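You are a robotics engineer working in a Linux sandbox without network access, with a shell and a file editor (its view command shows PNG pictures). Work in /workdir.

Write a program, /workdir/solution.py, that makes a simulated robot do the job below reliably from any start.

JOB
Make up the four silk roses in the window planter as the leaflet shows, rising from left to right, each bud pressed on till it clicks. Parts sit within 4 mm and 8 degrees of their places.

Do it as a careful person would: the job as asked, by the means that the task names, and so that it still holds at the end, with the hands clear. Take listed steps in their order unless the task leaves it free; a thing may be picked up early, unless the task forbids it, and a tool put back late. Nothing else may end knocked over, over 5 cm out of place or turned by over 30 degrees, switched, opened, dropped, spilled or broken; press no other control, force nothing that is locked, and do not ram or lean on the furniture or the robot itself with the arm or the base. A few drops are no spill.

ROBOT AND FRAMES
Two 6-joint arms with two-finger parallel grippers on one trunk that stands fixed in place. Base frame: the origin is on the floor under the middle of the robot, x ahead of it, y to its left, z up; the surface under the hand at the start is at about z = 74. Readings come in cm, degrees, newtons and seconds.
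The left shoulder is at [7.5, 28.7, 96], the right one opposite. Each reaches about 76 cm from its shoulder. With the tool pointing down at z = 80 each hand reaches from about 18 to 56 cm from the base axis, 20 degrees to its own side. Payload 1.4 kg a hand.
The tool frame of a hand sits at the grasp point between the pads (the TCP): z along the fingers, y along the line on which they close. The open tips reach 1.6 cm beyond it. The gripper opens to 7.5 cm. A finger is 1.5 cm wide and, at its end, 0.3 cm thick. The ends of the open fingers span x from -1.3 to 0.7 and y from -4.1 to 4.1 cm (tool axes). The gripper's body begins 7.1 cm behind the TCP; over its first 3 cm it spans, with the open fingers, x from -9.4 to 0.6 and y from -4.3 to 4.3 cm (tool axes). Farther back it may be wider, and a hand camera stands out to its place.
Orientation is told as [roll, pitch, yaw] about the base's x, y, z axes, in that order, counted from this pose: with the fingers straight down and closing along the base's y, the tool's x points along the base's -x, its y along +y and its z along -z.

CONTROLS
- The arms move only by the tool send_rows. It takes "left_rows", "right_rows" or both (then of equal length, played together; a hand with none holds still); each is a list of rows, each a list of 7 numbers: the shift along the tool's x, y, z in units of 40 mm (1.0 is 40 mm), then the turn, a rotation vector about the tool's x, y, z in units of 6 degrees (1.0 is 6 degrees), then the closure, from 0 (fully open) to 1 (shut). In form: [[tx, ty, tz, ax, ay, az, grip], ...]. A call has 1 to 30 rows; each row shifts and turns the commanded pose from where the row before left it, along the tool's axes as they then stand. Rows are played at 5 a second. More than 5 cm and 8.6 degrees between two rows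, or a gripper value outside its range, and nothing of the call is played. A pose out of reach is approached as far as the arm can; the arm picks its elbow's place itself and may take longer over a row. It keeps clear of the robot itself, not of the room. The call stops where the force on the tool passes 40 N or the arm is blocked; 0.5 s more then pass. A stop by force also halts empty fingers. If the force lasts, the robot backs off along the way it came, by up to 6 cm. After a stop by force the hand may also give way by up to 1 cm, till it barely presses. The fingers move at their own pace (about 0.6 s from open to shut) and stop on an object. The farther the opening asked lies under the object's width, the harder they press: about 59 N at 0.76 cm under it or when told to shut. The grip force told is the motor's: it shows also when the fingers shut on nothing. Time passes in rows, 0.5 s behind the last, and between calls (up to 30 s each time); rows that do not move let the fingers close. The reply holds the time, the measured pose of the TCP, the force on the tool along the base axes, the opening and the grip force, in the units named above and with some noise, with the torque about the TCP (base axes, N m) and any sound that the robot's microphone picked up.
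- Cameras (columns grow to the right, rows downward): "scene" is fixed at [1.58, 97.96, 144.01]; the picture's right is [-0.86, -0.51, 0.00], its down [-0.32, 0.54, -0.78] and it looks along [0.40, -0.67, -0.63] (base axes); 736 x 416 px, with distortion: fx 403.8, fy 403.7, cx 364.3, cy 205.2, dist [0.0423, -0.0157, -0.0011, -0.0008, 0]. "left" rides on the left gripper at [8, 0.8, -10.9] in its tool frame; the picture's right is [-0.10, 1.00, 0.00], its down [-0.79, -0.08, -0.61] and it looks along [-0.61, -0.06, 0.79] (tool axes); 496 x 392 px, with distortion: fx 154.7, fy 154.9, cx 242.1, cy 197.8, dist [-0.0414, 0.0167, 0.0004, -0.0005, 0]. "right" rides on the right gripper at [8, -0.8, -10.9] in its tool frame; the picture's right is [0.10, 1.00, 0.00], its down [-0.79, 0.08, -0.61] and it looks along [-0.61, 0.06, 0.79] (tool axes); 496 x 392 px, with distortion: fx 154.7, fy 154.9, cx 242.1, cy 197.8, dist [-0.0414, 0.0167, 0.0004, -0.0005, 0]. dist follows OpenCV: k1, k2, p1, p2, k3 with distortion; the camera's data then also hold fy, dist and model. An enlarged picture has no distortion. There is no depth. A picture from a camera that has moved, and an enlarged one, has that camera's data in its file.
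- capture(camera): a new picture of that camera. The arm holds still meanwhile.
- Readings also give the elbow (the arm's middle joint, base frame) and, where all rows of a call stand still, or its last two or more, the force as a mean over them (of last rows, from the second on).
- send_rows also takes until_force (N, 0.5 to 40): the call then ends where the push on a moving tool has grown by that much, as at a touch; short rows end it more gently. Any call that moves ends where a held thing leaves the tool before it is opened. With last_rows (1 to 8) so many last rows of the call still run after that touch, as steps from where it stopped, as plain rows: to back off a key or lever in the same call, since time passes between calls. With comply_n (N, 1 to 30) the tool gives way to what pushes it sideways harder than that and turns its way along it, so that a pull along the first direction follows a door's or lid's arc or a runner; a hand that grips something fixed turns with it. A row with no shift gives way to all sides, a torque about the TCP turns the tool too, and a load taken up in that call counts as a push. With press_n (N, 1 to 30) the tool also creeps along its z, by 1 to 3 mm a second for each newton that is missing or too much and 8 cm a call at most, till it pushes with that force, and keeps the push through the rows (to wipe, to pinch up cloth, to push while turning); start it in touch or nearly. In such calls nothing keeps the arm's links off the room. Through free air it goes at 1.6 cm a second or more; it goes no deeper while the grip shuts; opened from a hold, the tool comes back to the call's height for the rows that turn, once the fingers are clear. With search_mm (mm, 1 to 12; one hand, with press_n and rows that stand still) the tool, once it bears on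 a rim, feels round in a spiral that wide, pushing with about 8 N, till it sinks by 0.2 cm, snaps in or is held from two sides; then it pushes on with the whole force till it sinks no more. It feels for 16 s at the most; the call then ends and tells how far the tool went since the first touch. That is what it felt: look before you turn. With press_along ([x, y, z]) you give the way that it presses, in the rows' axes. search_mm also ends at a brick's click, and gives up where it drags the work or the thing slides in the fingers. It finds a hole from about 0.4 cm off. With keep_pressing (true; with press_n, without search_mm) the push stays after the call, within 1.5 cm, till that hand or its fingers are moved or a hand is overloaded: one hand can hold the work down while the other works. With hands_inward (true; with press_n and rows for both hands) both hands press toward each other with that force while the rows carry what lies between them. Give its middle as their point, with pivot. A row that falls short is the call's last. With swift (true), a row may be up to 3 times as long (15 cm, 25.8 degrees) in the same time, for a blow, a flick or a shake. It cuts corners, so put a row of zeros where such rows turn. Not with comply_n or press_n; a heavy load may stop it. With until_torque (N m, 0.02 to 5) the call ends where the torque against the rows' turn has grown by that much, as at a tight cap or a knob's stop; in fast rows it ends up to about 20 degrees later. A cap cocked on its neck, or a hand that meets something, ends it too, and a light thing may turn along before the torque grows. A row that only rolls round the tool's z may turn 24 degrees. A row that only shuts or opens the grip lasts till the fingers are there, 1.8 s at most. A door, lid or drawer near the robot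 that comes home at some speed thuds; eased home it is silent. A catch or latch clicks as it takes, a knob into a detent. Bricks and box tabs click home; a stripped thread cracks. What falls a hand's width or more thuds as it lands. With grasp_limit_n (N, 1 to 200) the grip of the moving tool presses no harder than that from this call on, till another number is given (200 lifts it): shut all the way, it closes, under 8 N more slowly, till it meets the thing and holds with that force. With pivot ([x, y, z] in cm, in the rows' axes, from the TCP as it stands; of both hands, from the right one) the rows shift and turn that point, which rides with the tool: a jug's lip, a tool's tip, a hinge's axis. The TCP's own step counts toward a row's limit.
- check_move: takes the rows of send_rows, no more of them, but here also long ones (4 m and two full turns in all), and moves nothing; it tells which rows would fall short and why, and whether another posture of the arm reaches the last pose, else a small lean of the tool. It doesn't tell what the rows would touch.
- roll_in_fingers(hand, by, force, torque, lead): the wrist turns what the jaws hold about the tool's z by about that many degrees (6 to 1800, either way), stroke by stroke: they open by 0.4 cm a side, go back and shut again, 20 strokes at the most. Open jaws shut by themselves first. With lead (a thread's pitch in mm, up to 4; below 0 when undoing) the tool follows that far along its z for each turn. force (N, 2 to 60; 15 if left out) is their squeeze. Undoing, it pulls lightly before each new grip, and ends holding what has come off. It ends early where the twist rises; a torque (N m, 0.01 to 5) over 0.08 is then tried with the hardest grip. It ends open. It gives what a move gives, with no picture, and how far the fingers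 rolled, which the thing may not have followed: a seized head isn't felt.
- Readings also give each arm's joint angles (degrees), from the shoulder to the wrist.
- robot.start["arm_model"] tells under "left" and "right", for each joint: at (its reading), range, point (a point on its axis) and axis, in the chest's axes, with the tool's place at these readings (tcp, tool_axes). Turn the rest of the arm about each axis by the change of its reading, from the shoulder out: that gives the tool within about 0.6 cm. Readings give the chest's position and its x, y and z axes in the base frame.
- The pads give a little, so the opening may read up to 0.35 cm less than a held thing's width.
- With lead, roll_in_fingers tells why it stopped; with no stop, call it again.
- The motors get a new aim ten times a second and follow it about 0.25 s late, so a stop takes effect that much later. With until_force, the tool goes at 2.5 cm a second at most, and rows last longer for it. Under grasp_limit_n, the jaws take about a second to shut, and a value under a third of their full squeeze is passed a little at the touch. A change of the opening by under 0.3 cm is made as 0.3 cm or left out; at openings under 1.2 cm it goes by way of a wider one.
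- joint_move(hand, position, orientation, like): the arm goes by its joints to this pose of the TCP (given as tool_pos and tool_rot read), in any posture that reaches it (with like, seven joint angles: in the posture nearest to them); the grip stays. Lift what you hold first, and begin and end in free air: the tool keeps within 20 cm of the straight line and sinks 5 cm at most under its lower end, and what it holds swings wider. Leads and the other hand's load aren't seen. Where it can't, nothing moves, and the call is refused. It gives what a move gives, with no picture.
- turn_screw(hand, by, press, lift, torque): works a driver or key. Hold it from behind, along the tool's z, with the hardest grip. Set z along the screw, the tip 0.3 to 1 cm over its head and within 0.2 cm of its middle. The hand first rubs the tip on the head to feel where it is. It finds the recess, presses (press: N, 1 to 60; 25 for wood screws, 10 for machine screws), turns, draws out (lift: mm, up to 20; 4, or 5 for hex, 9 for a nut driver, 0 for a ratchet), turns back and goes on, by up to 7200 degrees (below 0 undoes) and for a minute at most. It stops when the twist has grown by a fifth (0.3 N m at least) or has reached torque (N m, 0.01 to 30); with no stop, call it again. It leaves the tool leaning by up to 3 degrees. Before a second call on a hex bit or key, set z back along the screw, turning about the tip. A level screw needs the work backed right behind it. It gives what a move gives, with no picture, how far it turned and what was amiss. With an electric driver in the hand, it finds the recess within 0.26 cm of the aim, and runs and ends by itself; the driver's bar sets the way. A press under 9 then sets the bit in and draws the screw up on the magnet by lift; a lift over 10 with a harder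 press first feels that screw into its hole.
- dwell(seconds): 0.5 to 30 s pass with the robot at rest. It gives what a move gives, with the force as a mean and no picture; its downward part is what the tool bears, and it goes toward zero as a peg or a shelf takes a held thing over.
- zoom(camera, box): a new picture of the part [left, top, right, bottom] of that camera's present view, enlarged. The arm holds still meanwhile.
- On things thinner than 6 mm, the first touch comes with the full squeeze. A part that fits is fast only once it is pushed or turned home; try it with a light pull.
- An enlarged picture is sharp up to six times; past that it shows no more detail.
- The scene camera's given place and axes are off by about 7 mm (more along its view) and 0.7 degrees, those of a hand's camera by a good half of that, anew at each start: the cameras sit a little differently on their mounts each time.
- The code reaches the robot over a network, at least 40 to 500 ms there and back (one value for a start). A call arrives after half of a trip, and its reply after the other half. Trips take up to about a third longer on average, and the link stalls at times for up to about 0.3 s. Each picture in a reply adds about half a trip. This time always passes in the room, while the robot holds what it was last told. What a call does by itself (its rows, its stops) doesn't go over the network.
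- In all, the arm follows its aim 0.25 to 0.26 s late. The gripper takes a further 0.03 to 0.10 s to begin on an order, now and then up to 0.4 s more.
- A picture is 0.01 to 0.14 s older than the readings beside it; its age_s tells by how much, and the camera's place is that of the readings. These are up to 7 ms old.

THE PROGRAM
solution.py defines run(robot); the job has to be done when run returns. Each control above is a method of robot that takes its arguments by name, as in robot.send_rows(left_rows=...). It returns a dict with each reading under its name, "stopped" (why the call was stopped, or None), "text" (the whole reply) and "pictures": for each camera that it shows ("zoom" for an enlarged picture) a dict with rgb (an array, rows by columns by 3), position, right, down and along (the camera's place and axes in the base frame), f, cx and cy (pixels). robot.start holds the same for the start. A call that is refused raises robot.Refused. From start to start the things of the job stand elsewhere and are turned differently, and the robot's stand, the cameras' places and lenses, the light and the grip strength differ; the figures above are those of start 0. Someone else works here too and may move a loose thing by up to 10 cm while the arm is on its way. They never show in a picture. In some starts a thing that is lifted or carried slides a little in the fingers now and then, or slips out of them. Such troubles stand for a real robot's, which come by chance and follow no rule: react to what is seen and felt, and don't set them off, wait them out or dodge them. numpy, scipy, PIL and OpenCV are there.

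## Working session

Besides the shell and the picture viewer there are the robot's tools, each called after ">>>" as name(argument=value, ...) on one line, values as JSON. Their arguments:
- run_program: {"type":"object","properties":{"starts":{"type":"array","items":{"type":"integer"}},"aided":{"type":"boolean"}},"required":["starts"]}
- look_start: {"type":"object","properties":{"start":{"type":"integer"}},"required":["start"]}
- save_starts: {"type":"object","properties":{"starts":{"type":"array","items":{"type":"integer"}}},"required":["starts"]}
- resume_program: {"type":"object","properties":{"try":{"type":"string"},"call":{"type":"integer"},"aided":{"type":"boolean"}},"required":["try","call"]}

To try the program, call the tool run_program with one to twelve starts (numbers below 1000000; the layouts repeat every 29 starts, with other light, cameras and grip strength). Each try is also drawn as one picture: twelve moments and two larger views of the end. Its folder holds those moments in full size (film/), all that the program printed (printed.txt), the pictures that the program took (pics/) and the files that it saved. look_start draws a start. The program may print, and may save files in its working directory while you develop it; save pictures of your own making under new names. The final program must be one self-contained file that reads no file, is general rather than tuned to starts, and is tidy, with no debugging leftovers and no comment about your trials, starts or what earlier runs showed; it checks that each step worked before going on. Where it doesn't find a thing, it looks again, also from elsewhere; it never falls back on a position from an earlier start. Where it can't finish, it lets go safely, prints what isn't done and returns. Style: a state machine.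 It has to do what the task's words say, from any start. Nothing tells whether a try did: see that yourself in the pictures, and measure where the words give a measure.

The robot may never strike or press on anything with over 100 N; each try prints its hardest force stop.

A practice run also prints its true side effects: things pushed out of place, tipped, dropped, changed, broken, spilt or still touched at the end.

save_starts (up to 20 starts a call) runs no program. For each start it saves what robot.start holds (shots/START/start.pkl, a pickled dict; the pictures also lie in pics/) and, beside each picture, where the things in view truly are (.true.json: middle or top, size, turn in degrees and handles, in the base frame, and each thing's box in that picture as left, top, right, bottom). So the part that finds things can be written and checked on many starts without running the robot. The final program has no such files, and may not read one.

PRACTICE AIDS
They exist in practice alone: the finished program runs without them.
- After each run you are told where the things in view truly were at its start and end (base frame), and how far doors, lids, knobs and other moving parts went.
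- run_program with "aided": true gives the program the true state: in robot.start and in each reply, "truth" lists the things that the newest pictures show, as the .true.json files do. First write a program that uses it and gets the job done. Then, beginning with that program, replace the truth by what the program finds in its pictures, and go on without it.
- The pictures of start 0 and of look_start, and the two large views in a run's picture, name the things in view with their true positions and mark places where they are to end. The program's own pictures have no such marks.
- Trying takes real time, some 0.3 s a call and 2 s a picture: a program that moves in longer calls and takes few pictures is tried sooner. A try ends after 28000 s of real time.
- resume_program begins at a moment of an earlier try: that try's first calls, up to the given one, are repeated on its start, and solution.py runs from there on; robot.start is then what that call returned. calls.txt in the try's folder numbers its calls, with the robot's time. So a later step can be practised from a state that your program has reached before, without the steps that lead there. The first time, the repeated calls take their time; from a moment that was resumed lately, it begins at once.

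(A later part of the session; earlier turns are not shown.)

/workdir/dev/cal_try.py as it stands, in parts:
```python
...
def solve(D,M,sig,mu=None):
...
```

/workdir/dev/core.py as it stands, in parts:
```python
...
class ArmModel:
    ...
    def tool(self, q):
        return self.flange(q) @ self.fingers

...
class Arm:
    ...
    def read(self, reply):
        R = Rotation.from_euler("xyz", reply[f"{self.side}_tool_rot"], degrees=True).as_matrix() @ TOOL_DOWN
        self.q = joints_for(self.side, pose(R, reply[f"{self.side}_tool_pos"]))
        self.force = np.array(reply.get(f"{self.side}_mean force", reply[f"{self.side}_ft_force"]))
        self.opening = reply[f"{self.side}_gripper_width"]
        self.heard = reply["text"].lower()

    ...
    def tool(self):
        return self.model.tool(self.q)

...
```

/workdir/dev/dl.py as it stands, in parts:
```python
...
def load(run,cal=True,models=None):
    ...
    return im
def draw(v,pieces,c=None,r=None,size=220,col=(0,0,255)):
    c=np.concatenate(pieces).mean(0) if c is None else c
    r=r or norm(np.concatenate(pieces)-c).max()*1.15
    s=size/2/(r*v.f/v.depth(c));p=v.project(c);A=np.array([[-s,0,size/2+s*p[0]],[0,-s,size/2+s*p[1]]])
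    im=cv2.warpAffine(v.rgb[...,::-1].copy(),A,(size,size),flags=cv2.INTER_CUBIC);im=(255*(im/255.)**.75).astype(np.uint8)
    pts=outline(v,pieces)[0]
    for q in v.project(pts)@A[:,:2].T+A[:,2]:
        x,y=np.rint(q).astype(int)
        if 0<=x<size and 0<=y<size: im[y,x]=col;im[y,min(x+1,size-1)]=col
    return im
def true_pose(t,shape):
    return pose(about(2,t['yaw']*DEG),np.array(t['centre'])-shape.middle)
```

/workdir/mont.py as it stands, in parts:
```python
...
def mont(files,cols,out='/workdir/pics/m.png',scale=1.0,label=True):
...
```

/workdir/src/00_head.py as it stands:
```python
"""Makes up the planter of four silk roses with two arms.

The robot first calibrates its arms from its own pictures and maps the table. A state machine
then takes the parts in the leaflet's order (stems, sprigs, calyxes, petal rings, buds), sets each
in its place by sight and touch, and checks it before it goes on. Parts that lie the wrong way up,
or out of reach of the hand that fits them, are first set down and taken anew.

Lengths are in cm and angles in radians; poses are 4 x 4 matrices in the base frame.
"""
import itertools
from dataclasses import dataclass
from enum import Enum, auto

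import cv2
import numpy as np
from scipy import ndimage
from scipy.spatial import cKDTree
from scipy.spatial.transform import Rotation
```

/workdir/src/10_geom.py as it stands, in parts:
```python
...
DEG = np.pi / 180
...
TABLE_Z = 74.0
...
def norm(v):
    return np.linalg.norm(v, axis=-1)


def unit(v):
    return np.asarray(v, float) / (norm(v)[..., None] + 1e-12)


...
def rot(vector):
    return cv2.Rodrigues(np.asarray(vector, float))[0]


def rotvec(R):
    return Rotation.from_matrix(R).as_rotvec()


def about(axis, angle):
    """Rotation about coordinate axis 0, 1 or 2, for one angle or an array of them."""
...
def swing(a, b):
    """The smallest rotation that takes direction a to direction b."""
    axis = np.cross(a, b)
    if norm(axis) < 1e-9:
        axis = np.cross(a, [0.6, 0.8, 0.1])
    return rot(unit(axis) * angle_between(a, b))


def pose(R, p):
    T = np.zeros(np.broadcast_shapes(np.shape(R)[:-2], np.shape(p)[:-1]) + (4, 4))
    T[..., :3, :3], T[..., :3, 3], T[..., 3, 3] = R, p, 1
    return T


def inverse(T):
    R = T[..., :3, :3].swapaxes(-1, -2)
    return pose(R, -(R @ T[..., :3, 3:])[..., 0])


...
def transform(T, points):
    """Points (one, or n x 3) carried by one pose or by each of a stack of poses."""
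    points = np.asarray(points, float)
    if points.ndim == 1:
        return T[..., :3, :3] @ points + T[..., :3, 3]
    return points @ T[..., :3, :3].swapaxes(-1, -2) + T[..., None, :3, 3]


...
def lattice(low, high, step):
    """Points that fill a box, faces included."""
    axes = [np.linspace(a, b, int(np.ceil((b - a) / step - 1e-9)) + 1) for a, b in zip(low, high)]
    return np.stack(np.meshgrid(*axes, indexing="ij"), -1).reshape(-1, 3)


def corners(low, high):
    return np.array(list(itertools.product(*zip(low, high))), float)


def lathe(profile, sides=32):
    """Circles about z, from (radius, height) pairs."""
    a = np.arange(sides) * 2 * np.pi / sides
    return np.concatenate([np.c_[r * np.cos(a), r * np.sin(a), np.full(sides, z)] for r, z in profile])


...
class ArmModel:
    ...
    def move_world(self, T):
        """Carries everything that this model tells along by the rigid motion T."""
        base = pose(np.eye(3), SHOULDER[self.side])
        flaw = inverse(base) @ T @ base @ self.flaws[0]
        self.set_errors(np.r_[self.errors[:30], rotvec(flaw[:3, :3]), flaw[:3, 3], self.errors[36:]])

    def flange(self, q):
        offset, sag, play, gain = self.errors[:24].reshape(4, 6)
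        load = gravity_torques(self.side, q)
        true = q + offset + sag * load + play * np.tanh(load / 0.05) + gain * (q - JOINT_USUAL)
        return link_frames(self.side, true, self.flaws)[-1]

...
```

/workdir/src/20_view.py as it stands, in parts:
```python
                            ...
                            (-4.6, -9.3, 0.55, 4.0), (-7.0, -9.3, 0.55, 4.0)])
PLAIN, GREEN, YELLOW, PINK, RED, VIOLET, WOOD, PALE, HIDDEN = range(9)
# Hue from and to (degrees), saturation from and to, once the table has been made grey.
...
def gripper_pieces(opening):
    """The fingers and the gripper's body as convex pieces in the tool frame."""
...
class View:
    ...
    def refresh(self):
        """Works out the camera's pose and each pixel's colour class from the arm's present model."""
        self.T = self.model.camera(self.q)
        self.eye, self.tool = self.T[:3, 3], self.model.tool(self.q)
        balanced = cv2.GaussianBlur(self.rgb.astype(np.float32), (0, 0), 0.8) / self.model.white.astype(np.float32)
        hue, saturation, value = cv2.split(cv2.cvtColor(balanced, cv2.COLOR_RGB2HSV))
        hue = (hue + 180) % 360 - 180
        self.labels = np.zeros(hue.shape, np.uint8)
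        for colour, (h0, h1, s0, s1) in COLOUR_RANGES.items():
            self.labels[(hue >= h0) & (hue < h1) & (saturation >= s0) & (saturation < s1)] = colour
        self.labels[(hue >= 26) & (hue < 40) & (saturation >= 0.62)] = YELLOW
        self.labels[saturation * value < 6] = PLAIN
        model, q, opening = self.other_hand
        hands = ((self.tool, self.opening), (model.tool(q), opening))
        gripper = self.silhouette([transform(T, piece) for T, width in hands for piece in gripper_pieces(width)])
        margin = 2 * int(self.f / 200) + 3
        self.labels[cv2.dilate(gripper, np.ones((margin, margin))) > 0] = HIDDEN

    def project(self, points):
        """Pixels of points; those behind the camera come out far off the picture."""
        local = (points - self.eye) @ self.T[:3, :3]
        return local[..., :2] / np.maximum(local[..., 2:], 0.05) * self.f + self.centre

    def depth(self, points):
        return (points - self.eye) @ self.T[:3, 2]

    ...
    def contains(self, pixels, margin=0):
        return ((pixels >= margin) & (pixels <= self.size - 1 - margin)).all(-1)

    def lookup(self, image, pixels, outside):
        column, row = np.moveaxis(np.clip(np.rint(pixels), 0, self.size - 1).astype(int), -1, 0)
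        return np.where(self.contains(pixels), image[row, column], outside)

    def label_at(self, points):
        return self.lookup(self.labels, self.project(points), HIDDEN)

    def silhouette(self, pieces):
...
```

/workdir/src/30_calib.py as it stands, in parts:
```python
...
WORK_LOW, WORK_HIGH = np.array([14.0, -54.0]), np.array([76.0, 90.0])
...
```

View /workdir/pics/m.png

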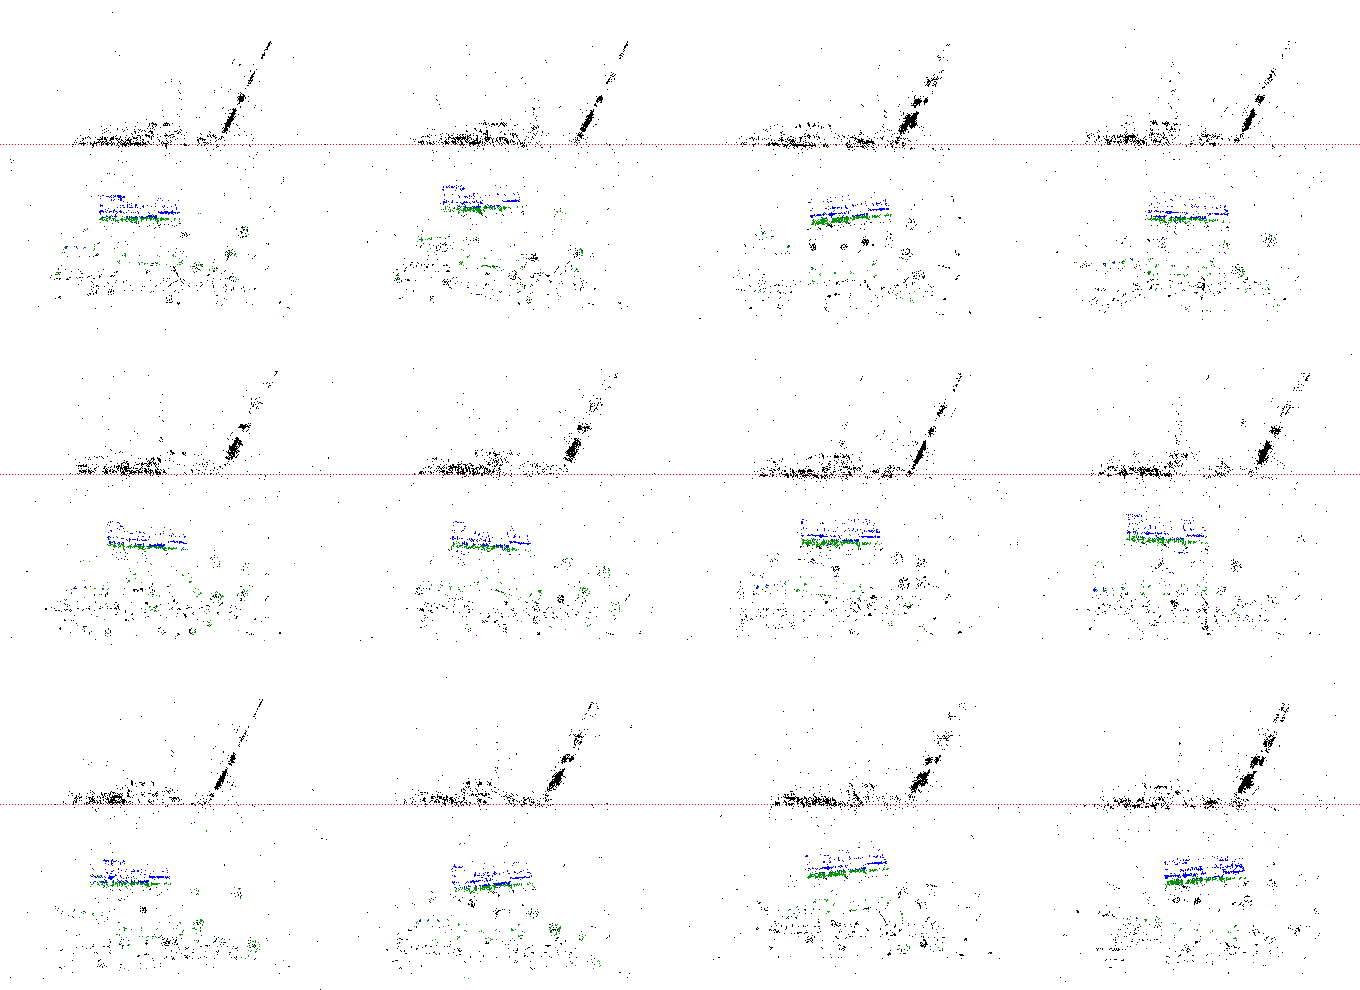

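```bash
cd /workdir && cat > src/25_shapes.py <<'E'
# ---------------------------------------------------------------------------------------------
# The kit's parts. Each has its origin at the middle of its foot and z along its hole.
# ---------------------------------------------------------------------------------------------

@dataclass
class Piece:
    """A convex piece of a thing, its colour, and how far its true outline may be from this one."""
    points: np.ndarray
    colour: int
    roughness: float


def leaf(heading, root, tip, width, arch, peak):
    """A blade from root to tip (each radius and height), as two convex halves."""
    s = np.linspace(0, 1, 11)[:, None]
    root, tip = np.array([root[0], 0, root[1]]), np.array([tip[0], 0, tip[1]])
    face = np.cross(unit(tip - root), Y)
    rib = root + s * (tip - root) + arch * 4 * s * (1 - s) * face
    half = (width / 2 * np.sin(np.pi * s ** peak) + 0.02) * Y
    blade = np.stack([rib - half, rib - 0.04 * face, rib + half], 1) @ about(2, heading).T
    return [blade[:6].reshape(-1, 3), blade[5:].reshape(-1, 3)]


class Shape:
    """A turned body (convex profiles of radius and height) with any leaves set evenly round it."""

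    def __init__(self, name, profiles, roughness, grip_heights, leaves=0, **blade):
        self.name, self.roughness, self.grip_heights, self.leaves = name, roughness, grip_heights, leaves
        self.body = [lathe(profile) for profile in profiles]
        self.blades = [half for k in range(leaves) for half in leaf(2 * np.pi * (k / leaves + 0.25), **blade)]
        self.radii, self.heights = np.concatenate(profiles).T
        self.height = self.heights.max()
        self.middle = self.height / 2 * Z
        rings = [(self.radius_at(z), z) for z in np.linspace(0, self.height, int(self.height / 0.35) + 1)]
        self.core = np.concatenate([lathe([(r, z)], int(r * 14) + 3) for r, z in rings])
        self.skin = np.concatenate([self.core, *self.blades])
        self.extent = norm(self.skin - self.middle).max()
        ribs = [half[4:-3:3] for half in self.blades]
        self.marrow = np.concatenate([thinned(self.core * [0.7, 0.7, 0.9] + 0.1 * self.middle, 30), *ribs])

    def radius_at(self, z):
        return np.interp(z, self.heights, self.radii)

    def pieces(self, colour, T=np.eye(4)):
        return ([Piece(transform(T, points), colour, self.roughness) for points in self.body]
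                + [Piece(transform(T, points), colour, 0.07) for points in self.blades])

    def attitudes(self):
        """Rotations that cover every way in which it can lie."""
        step = np.pi / np.ceil(np.pi / min(1.3 / self.extent, 24 * DEG))
        spins = np.arange(0, 2 * np.pi / self.leaves, step) if self.leaves else [0]
        angles = [(heading, tilt, spin) for tilt in np.arange(0, np.pi + 0.01, step) for spin in spins
                  for heading in np.linspace(0, 2 * np.pi, int(2 * np.pi * abs(np.sin(tilt)) / step) + 2)[:-1]]
        return Rotation.from_euler("ZYZ", angles).as_matrix()


SPIKE = 7.2                              # a stem's thin end, from its collar to its tip


def stem_shape(name, length):
    collar = length - SPIKE
    return Shape(name, [[(0.25, 0), (0.395, 0.2), (0.395, collar - 0.6)],
                        [(0.395, collar - 0.6), (0.59, collar - 0.2), (0.59, collar)],
                        [(0.215, collar), (0.215, length - 0.2), (0.15, length - 0.06), (0.03, length)]],
                 0.035, [length - 3.0])


STEMS = [stem_shape(f"{name} stem", 13.2 + 2 * i) for i, name in enumerate(("short", "middle", "tall", "tallest"))]
SPRIG = Shape("leaf sprig", [[(0.54, 0), (0.54, 4.0)]], 0.035, [3.1], leaves=2,
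              root=(0.46, 0.48), tip=(4.2, 2.01), width=2.14, arch=0.265, peak=0.93)
CALYX = Shape("calyx", [[(0.6, 0), (0.88, 0.35), (0.9, 1.6)]], 0.035, [1.25], leaves=5,
              root=(0.9, 1.39), tip=(1.8, 1.17), width=0.55, arch=0.04, peak=0.65)
RING = Shape("petal ring", [[(0.95, 0), (2.03, 0.6), (2.56, 1.1), (2.8, 2.15), (2.57, 2.39)]], 0.1, [1.8])
BUD = Shape("bud", [[(0.82, 0), (1.18, 0.6), (1.37, 1.1), (1.57, 2.2), (1.54, 3.46), (1.37, 3.59)]], 0.06, [2.8])
ROSE_COLOURS = [YELLOW, PINK, RED, VIOLET]                          # from left to right
COLOUR_NAMES = {GREEN: "", YELLOW: "yellow ", PINK: "pink ", RED: "red ", VIOLET: "violet "}

PLANTER_HALF = np.array([16.0, 4.0])
SOCKETS = np.array([[x, 0.0, 4.8] for x in (-12, -4, 4, 12)])       # from left to right
PLANTER_TOP = [Piece(corners([-15.3, -3.3, 4.5], [15.3, 3.3, 4.51]), GREEN, 0.25),
               *(Piece(lathe([(0.9, -0.1), (0.9, 0)]) + socket, YELLOW, 0.04) for socket in SOCKETS)]
PLANTER_HEIGHT, RACK_HEIGHT, TRAY_HEIGHT, PIN_HEIGHT = 5.0, 3.5, 1.2, 1.1


# ---------------------------------------------------------------------------------------------
# Fitting a thing's outline to pictures
# ---------------------------------------------------------------------------------------------

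def outline(view, pieces, T):
    """Points on the visible outline of the pieces at T, their outward normals in the picture, and their piece."""
    placed = [transform(T, piece.points) for piece in pieces]
    points, normals, owners = [np.zeros((0, 3))], [np.zeros((0, 2))], [np.zeros(0, int)]
    for index, piece in enumerate(placed):
        pixels = view.project(piece)
        if view.depth(piece).min() < 2 or (pixels.max(0) < 0).any() or (pixels.min(0) > view.size).any():
            continue
        hull = cv2.convexHull(pixels.astype(np.float32), returnPoints=False).ravel()
        following = np.r_[hull[1:], hull[0]]
        edges = pixels[following] - pixels[hull]
        ends = np.cumsum(norm(edges))
        along = np.arange(1.0, ends[-1], 3.0)
        edge = np.searchsorted(ends, along)
        back = ((ends[edge] - along) / norm(edges)[edge])[:, None]
        points.append(piece[hull[edge]] * back + piece[following[edge]] * (1 - back))
        normals.append(edges[edge, ::-1] * [1, -1])
        owners.append(np.full(len(edge), index))
    points, normals, owners = map(np.concatenate, (points, normals, owners))
    pixels, normals = view.project(points), unit(normals)
    beyond = pixels + 2.5 * normals
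    seen = view.contains(pixels, 4) & (view.lookup(view.silhouette(placed), beyond, 0) == 0)
    seen &= (view.label_at(points) != HIDDEN) & (view.lookup(view.labels, beyond, HIDDEN) != HIDDEN)
    return points[seen], normals[seen], owners[seen]


def edge_offsets(view, pixels, normals, colours, reach):
    """How far out along each normal its colour ends (pixels), and whether it does so within reach."""
    steps = np.arange(-reach - 4, reach + 5)
    labels = view.lookup(view.labels, pixels[:, None] + normals[:, None] * steps[:, None], HIDDEN)
    own = labels == colours[:, None]
    inside, outside = np.cumsum(own, 1), np.cumsum(~own & (labels != HIDDEN), 1)
    places = steps[3:-3] + 0.5
    clarity = np.minimum(inside[:, 3:-3] - inside[:, :-6], outside[:, 6:] - outside[:, 3:-3])
    best = (clarity - 1.5 * abs(places) / (reach + 2)).argmax(1)
    fine = places[best, None] + np.arange(-4, 4.1, 0.5)
    spots = (pixels[:, None] + normals[:, None] * fine[..., None]).astype(np.float32)
    profile = cv2.remap(view.rgb, spots[..., 0], spots[..., 1], cv2.INTER_LINEAR, borderMode=cv2.BORDER_REPLICATE)
    change = ndimage.gaussian_filter1d(profile.astype(float), 1.2, axis=1, order=1, mode="nearest")
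    slope = (change * unit(change[:, 5:13].sum(1, keepdims=True))).sum(-1)
    weight = np.maximum(slope - 0.6 * slope.max(1, keepdims=True), 0) + 1e-9
    return (fine * weight).sum(1) / weight.sum(1), clarity[np.arange(len(best)), best] >= 2


@dataclass
class Fit:
    T: np.ndarray
    found: np.ndarray                    # for each view, the length of outline that lies on an edge
    sought: np.ndarray                   # for each view, the length of outline in sight
    doubt: float                         # how far off its place may still be

    @property
    def agreement(self):
        return self.found.sum() / (self.sought.sum() + 0.5)


def fit_outline(pieces, T, views, spread, slack=0.6, steps=7, blur=0.03):
    """Moves pose T till the pieces' outline lies on edges in the views, sought up to slack away.

    spread tells how far T may be off: three turns about its own axes, then three shifts along the base's.
    blur tells how well the views agree with each other.
    """
    pivot = np.concatenate([piece.points for piece in pieces]).mean(0)
    colours, roughness = np.array([(piece.colour, piece.roughness) for piece in pieces]).T
    start, prior = T, np.diag(np.asarray(spread, float) ** -2)
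    for step in range(steps):
        search = max(slack * 0.6 ** step, 0.1)
        centre, R = transform(T, pivot), T[:3, :3]
        H = prior.copy()
        g = -prior @ np.r_[rotvec(start[:3, :3].T @ R), centre - transform(start, pivot)]
        lengths = np.zeros((2, len(views)))
        for k, view in enumerate(views):
            points, normals, owners = outline(view, pieces, T)
            if len(points) < 5:
                continue
            pixels = view.project(points)
            outward = np.c_[normals, -(normals * (pixels - view.centre)).sum(1) / view.f] @ view.T[:3, :3].T
            pixel, outward = view.depth(points) / view.f / norm(outward), unit(outward)
            noise = np.sqrt(roughness[owners] ** 2 + (0.5 * pixel) ** 2 + blur ** 2)
            reach = int(max(search, 2 * noise.max()) / np.median(pixel)) + 1
            offsets, found = edge_offsets(view, pixels, normals, colours[owners], reach)
            gaps = offsets * pixel
            weight = found / noise ** 2 / (1 + (gaps / np.maximum(2 * noise, search / 2)) ** 2) ** 2
            weight *= min(1.0, 20 / len(points))
            J = np.c_[np.cross(points - centre, outward) @ R, outward]
            H += J.T @ (J * weight[:, None])
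            g += J.T @ (weight * gaps)
            lengths[:, k] = 3 * (pixel * found / (1 + (gaps / noise / 2) ** 4)).sum(), 3 * pixel.sum()
        move = np.linalg.solve(H, g)
        R = R @ rot(move[:3])
        T = pose(R, centre + move[3:] - R @ pivot)
    return Fit(T, *lengths, np.sqrt(np.linalg.eigvalsh(np.linalg.inv(H)[3:, 3:])[-1]))


E
rm src/40_shapes.py
python - <<'E'
p='/workdir/src/10_geom.py';s=open(p).read()
s=s.replace('''def lathe(''','''def thinned(points, count):
    """So many of the points, spread as widely as can be, beginning with the first."""
    chosen, distance = [0], np.full(len(points), np.inf)
    while len(chosen) < min(count, len(points)):
        distance = np.minimum(distance, norm(points - points[chosen[-1]]))
        chosen.append(distance.argmax())
    return points[chosen]


def lathe(''')
s=s.replace('''    return np.linalg.norm(v, axis=-1)
''','''    return np.sqrt(np.einsum("...i,...i", v, v))
''')
open(p,'w').write(s)
p='/workdir/src/20_view.py';s=open(p).read()
s=s.replace("PLAIN, GREEN, YELLOW, PINK, RED, VIOLET, WOOD, PALE, HIDDEN = range(9)","PLAIN, GREEN, YELLOW, PINK, RED, VIOLET, WOOD, PALE, DARK, HIDDEN = range(10)")
a=s.index("        gripper = self.silhouette");b=s.index("    def project")
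s=s[:a]+'''        self.hide([transform(T, piece) for T, width in hands for piece in gripper_pieces(width)])

    def hide(self, pieces):
        margin = 2 * int(self.f / 250) + 3
        covered = cv2.dilate(self.silhouette(pieces), np.ones((margin, margin))) > 0
        self.labels = np.where(covered, HIDDEN, self.labels)

    def without(self, pieces):
        """A copy in which nothing counts that lies before or behind the convex pieces."""
        view = copy.copy(self)
        view.hide(pieces)
        return view

'''+s[b:]
s=s.replace('''        column, row = np.moveaxis(np.clip(np.rint(pixels), 0, self.size - 1).astype(int), -1, 0)
        return np.where(self.contains(pixels), image[row, column], outside)
''','''        inside = self.contains(pixels)
        spots = (pixels * inside[..., None] + 0.5).astype(int)
        return np.where(inside, image[spots[..., 1], spots[..., 0]], outside)
''')
s=s.replace('''        return ((pixels >= margin) & (pixels <= self.size - 1 - margin)).all(-1)
''','''        inside = (pixels >= margin) & (pixels <= self.size - 1 - margin)
        return inside[..., 0] & inside[..., 1]
''')
open(p,'w').write(s)
p='/workdir/src/00_head.py';s=open(p).read()
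s=s.replace("import itertools","import copy\nimport itertools")
open(p,'w').write(s)
E
cat >> src/30_calib.py <<'E'
def levelling(spots):
    """The rigid motion that lays the plane under the lowest of the spots on the table."""
    middle = np.r_[(WORK_LOW + WORK_HIGH) / 2, TABLE_Z]
    on_table = ((spots[:, :2] > WORK_LOW + 6) & (spots[:, :2] < WORK_HIGH - 6)).all(1)
    near = spots[on_table & (abs(spots[:, 2] - TABLE_Z) < 3)] - middle
    planes = lattice([-1.0, -0.3, -1.6], [1.0, 0.3, 1.6], 0.05) * [0.03, 0.03, 1]
    scores = []
    for batch in np.array_split(planes, 40):
        above = near[:, 2] - batch[:, :2] @ near[:, :2].T - batch[:, 2:]
        scores.append((np.exp(-(above / 0.12) ** 2) - (above < -0.25)).sum(1))
    slope_x, slope_y, height = planes[np.concatenate(scores).argmax()]
    R = swing([-slope_x, -slope_y, 1], Z)
    return pose(R, middle - R @ (middle + height * Z))


def calibrate_fingers(model, groups):
    """Finds the fingertips in the arm's own pictures; each group shows the same part of its view."""
    means = []
    for views in groups:
        mean = copy.copy(groups[0][0])
        mean.f, mean.centre, mean.size = views[0].f, views[0].centre, views[0].size
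        mean.rgb = np.mean([view.rgb for view in views], 0).astype(np.uint8)
        grey = mean.rgb.mean(-1)
        mean.labels = np.where(grey < 0.68 * np.median(grey), DARK, PLAIN)
        means.append(mean)
    fingers = [Piece(points, DARK, 0.04 if points[:, 2].max() > 0 else 0.2)
               for points in gripper_pieces(means[0].opening) if points[:, 2].max() > -1]
    fit = fit_outline(fingers, means[0].tool, means, [0.3 * DEG] * 3 + [0.3] * 3, slack=0.7)
    if fit.agreement > 0.5:
        model.fingers = inverse(model.flange(means[0].q)) @ fit.T
    return fit, means, fingers


E
python - <<'E'
p='/workdir/dev/dl.py';s=open(p).read()
a=s.index('def draw');b=s.index('def true_pose')
s=s[:a]+'''def draw(v,pieces,T,c=None,r=None,size=200,col=(0,0,255)):
    P=transform(T,np.concatenate([p.points for p in pieces]))
    c=(P.min(0)+P.max(0))/2 if c is None else c
    r=r or norm(P-c).max()*1.2
    s=size/2/(r*v.f/max(v.depth(c),1));p=v.project(c);up=unit(v.project(c+0.3*Z+0.02*X)-p);R=np.array([[-up[1],up[0]],[-up[0],-up[1]]])*s
    A=np.c_[R,size/2-R@p]
    src=v.rgb[...,::-1].copy();src[v.labels==HIDDEN,0]=np.minimum(src[v.labels==HIDDEN,0],215)+40
    im=cv2.warpAffine(src,A,(size,size),flags=cv2.INTER_CUBIC);im=(255*(im/255.)**.75).astype(np.uint8)
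    pts=outline(v,pieces,T)[0]
    for q in v.project(pts)@A[:,:2].T+A[:,2]:
        x,y=np.rint(q).astype(int)
        if 0<=x<size and 0<=y<size: im[y,x]=col if pieces[0].colour not in(RED,PINK) else (255,255,0)
    return im
def text(im,t,y=10): cv2.putText(im,t,(2,y),0,.38,(255,0,0));return im
'''+s[b:]
open(p,'w').write(s)
E
./build.sh; cd dev; cat > t_lev.py <<'E'
from dl import *
ims=[]
for s in range(12):
    run=f'009_start{s}';models,V=load(run);P=np.load(f'cal/{run}.npy');t=time.time()
    T=levelling(P);o=[s,rotvec(T[:3,:3])/DEG,round(transform(T,[45,18,74])[2]-74,2),round(time.time()-t,1)]
    for h,m in models.items():
        m.move_world(T);W=[v for v in V if v.model is m]
        for v in W[:2]: v.refresh()
        fit,means,fing=calibrate_fingers(m,[W[::2],W[1::2]]);o+=[round(fit.agreement,2),m.fingers[:3,3],rotvec(m.fingers[:3,:3])/DEG]
        if s<2: ims+=[draw(v,fing,fit.T,transform(fit.T,[0,y,0.5]),2,300) for v,y in zip(means,(-4,4))]
    print(*o)
    pickle.dump({h:(m.errors,m.white,m.fingers) for h,m in models.items()},open(f'cal/L{run}.pkl','wb'));np.save(f'cal/L{run}.npy',transform(T,P))
mont(ims,4)
E
python t_lev.py
```

```text
0 [ 0.17 -0.52  0.  ] 0.15 0.2 0.74 [-0.3   0.03 -0.31] [-0.06  0.14  0.07] 0.76 [-0.2   0.07 -0.18] [ 0.07  0.14 -0.09]
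1 [ 0.17 -1.03  0.  ] 0.0 0.1 0.75 [-0.27  0.01 -0.36] [-0.07  0.13  0.08] 0.75 [-0.16  0.04 -0.06] [ 0.06  0.13 -0.08]
2 [ 0.09 -1.46  0.  ] 0.6 0.2 0.76 [-0.28  0.07 -0.27] [-0.09  0.13  0.1 ] 0.71 [-0.18  0.05  0.07] [ 0.09  0.11 -0.09]
3 [-0.26 -1.46  0.  ] -0.1 0.1 0.74 [-0.4   0.09 -0.38] [-0.06  0.13  0.08] 0.69 [-0.23  0.08  0.07] [ 0.08  0.11 -0.1 ]
4 [ 0.   -0.86  0.  ] -0.3 0.1 0.71 [-0.25  0.01 -0.31] [-0.07  0.12  0.09] 0.71 [-0.19 -0.01 -0.09] [ 0.1   0.11 -0.12]
5 [ 0.09 -0.43  0.  ] -0.1 0.1 0.69 [-0.27 -0.03 -0.17] [-0.09  0.1   0.1 ] 0.7 [-0.17  0.01  0.08] [ 0.11  0.1  -0.13]
6 [ 0.   -0.77  0.  ] 0.6 0.1 0.68 [-0.27  0.01 -0.13] [-0.09  0.1   0.12] 0.72 [-0.25  0.03  0.14] [ 0.09  0.1  -0.09]
7 [ 0.09 -0.95  0.  ] 0.3 0.1 0.69 [-0.28  0.04 -0.27] [-0.08  0.12  0.1 ] 0.75 [-0.23  0.06 -0.03] [ 0.07  0.13 -0.09]
8 [ 0.09 -0.95  0.  ] -0.15 0.1 0.69 [-0.28  0.08 -0.29] [-0.08  0.11  0.1 ] 0.72 [-0.16  0.07 -0.08] [ 0.06  0.13 -0.07]
9 [ 0.34 -1.2   0.  ] 0.0 0.1 0.74 [-0.31  0.01 -0.41] [-0.06  0.13  0.07] 0.7 [-0.23  0.02 -0.04] [ 0.08  0.12 -0.1 ]
10 [ 0.17 -1.29  0.  ] 0.3 0.1 0.72 [-0.26 -0.02 -0.38] [-0.09  0.12  0.12] 0.77 [-0.16 -0.01 -0.08] [ 0.07  0.13 -0.09]
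11 [-0.26 -0.77  0.  ] 0.75 0.1 0.69 [-0.29  0.04 -0.23] [-0.07  0.12  0.09] 0.77 [-0.16  0.01 -0.06] [ 0.07  0.13 -0.08]
```

View /workdir/pics/m.png

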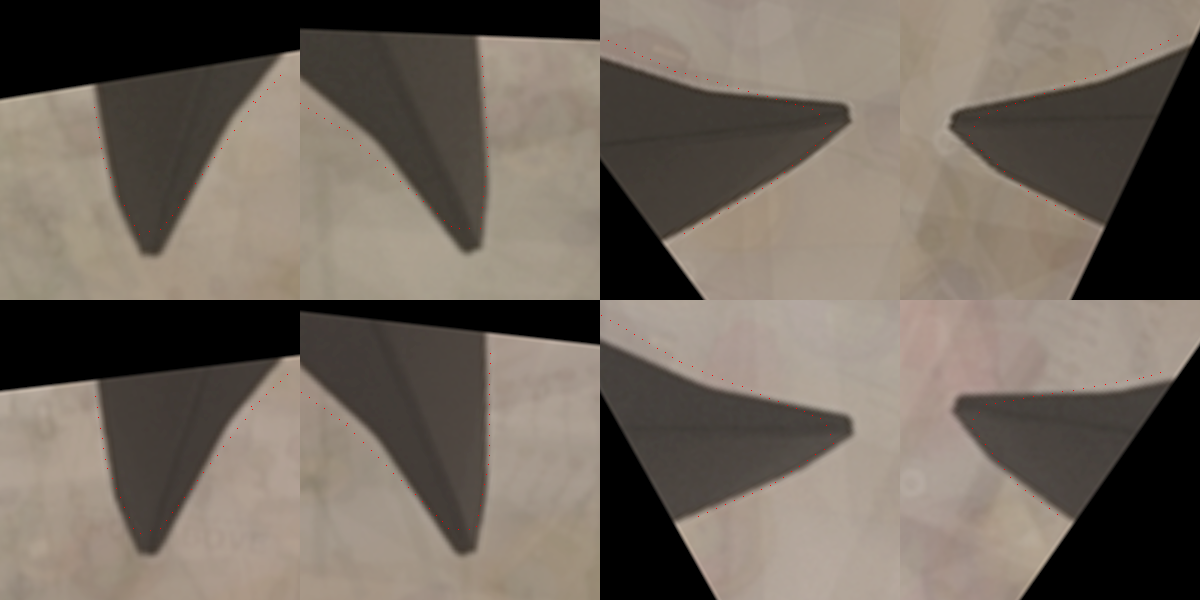

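```bash
cd /workdir/dev; cat > t_fin.py <<'E'
from dl import *
import core
from scipy.optimize import minimize
D=[]
for s in (0,1,3):
    models,V=load(f'009_start{s}')
    for h,m in models.items():
        W=[v for v in V if v.model is m];fit,means,_=calibrate_fingers(m,[W[::2],W[1::2]]);D.append((fit.T,means,m))
def cost(p,show=False):
    F=core.FINGER_SECTIONS;F[0,1],F[0,3],F[1,0],F[1,1],F[1,3],F[2,3]=p;c=0
    for T,means,m in D:
        fing=[Piece(q,DARK,0.02) for q in gripper_pieces(7.5) if q[:,2].max()>-2]
        f=fit_outline(fing,pose(means[0].tool[:3,:3],T[:3,3]),means,[.3*DEG]*3+[.5]*3,slack=.3,steps=5,blur=0);c-=f.agreement/len(D)
        if show: print((inverse(m.flange(means[0].q))@f.T)[:3,3])
    return c
p0=np.array([-.7,.3,-1,-3.1,1.1,2.3])
r=minimize(cost,p0,method='Nelder-Mead',options=dict(maxfev=250,initial_simplex=np.r_[[p0],p0+np.eye(6)*.15]));print(r.x,r.fun,cost(p0));cost(r.x,1)
E
python t_fin.py
```

```text
[-0.47  0.27 -0.85 -2.48  0.76  1.54] -0.9482934073234015 -0.581648379931533
[-0.11  0.03 -0.05]
[0.   0.07 0.11]
[-0.09  0.   -0.08]
[0.03 0.05 0.22]
[-0.21  0.09 -0.13]
[-0.05  0.09  0.21]
```

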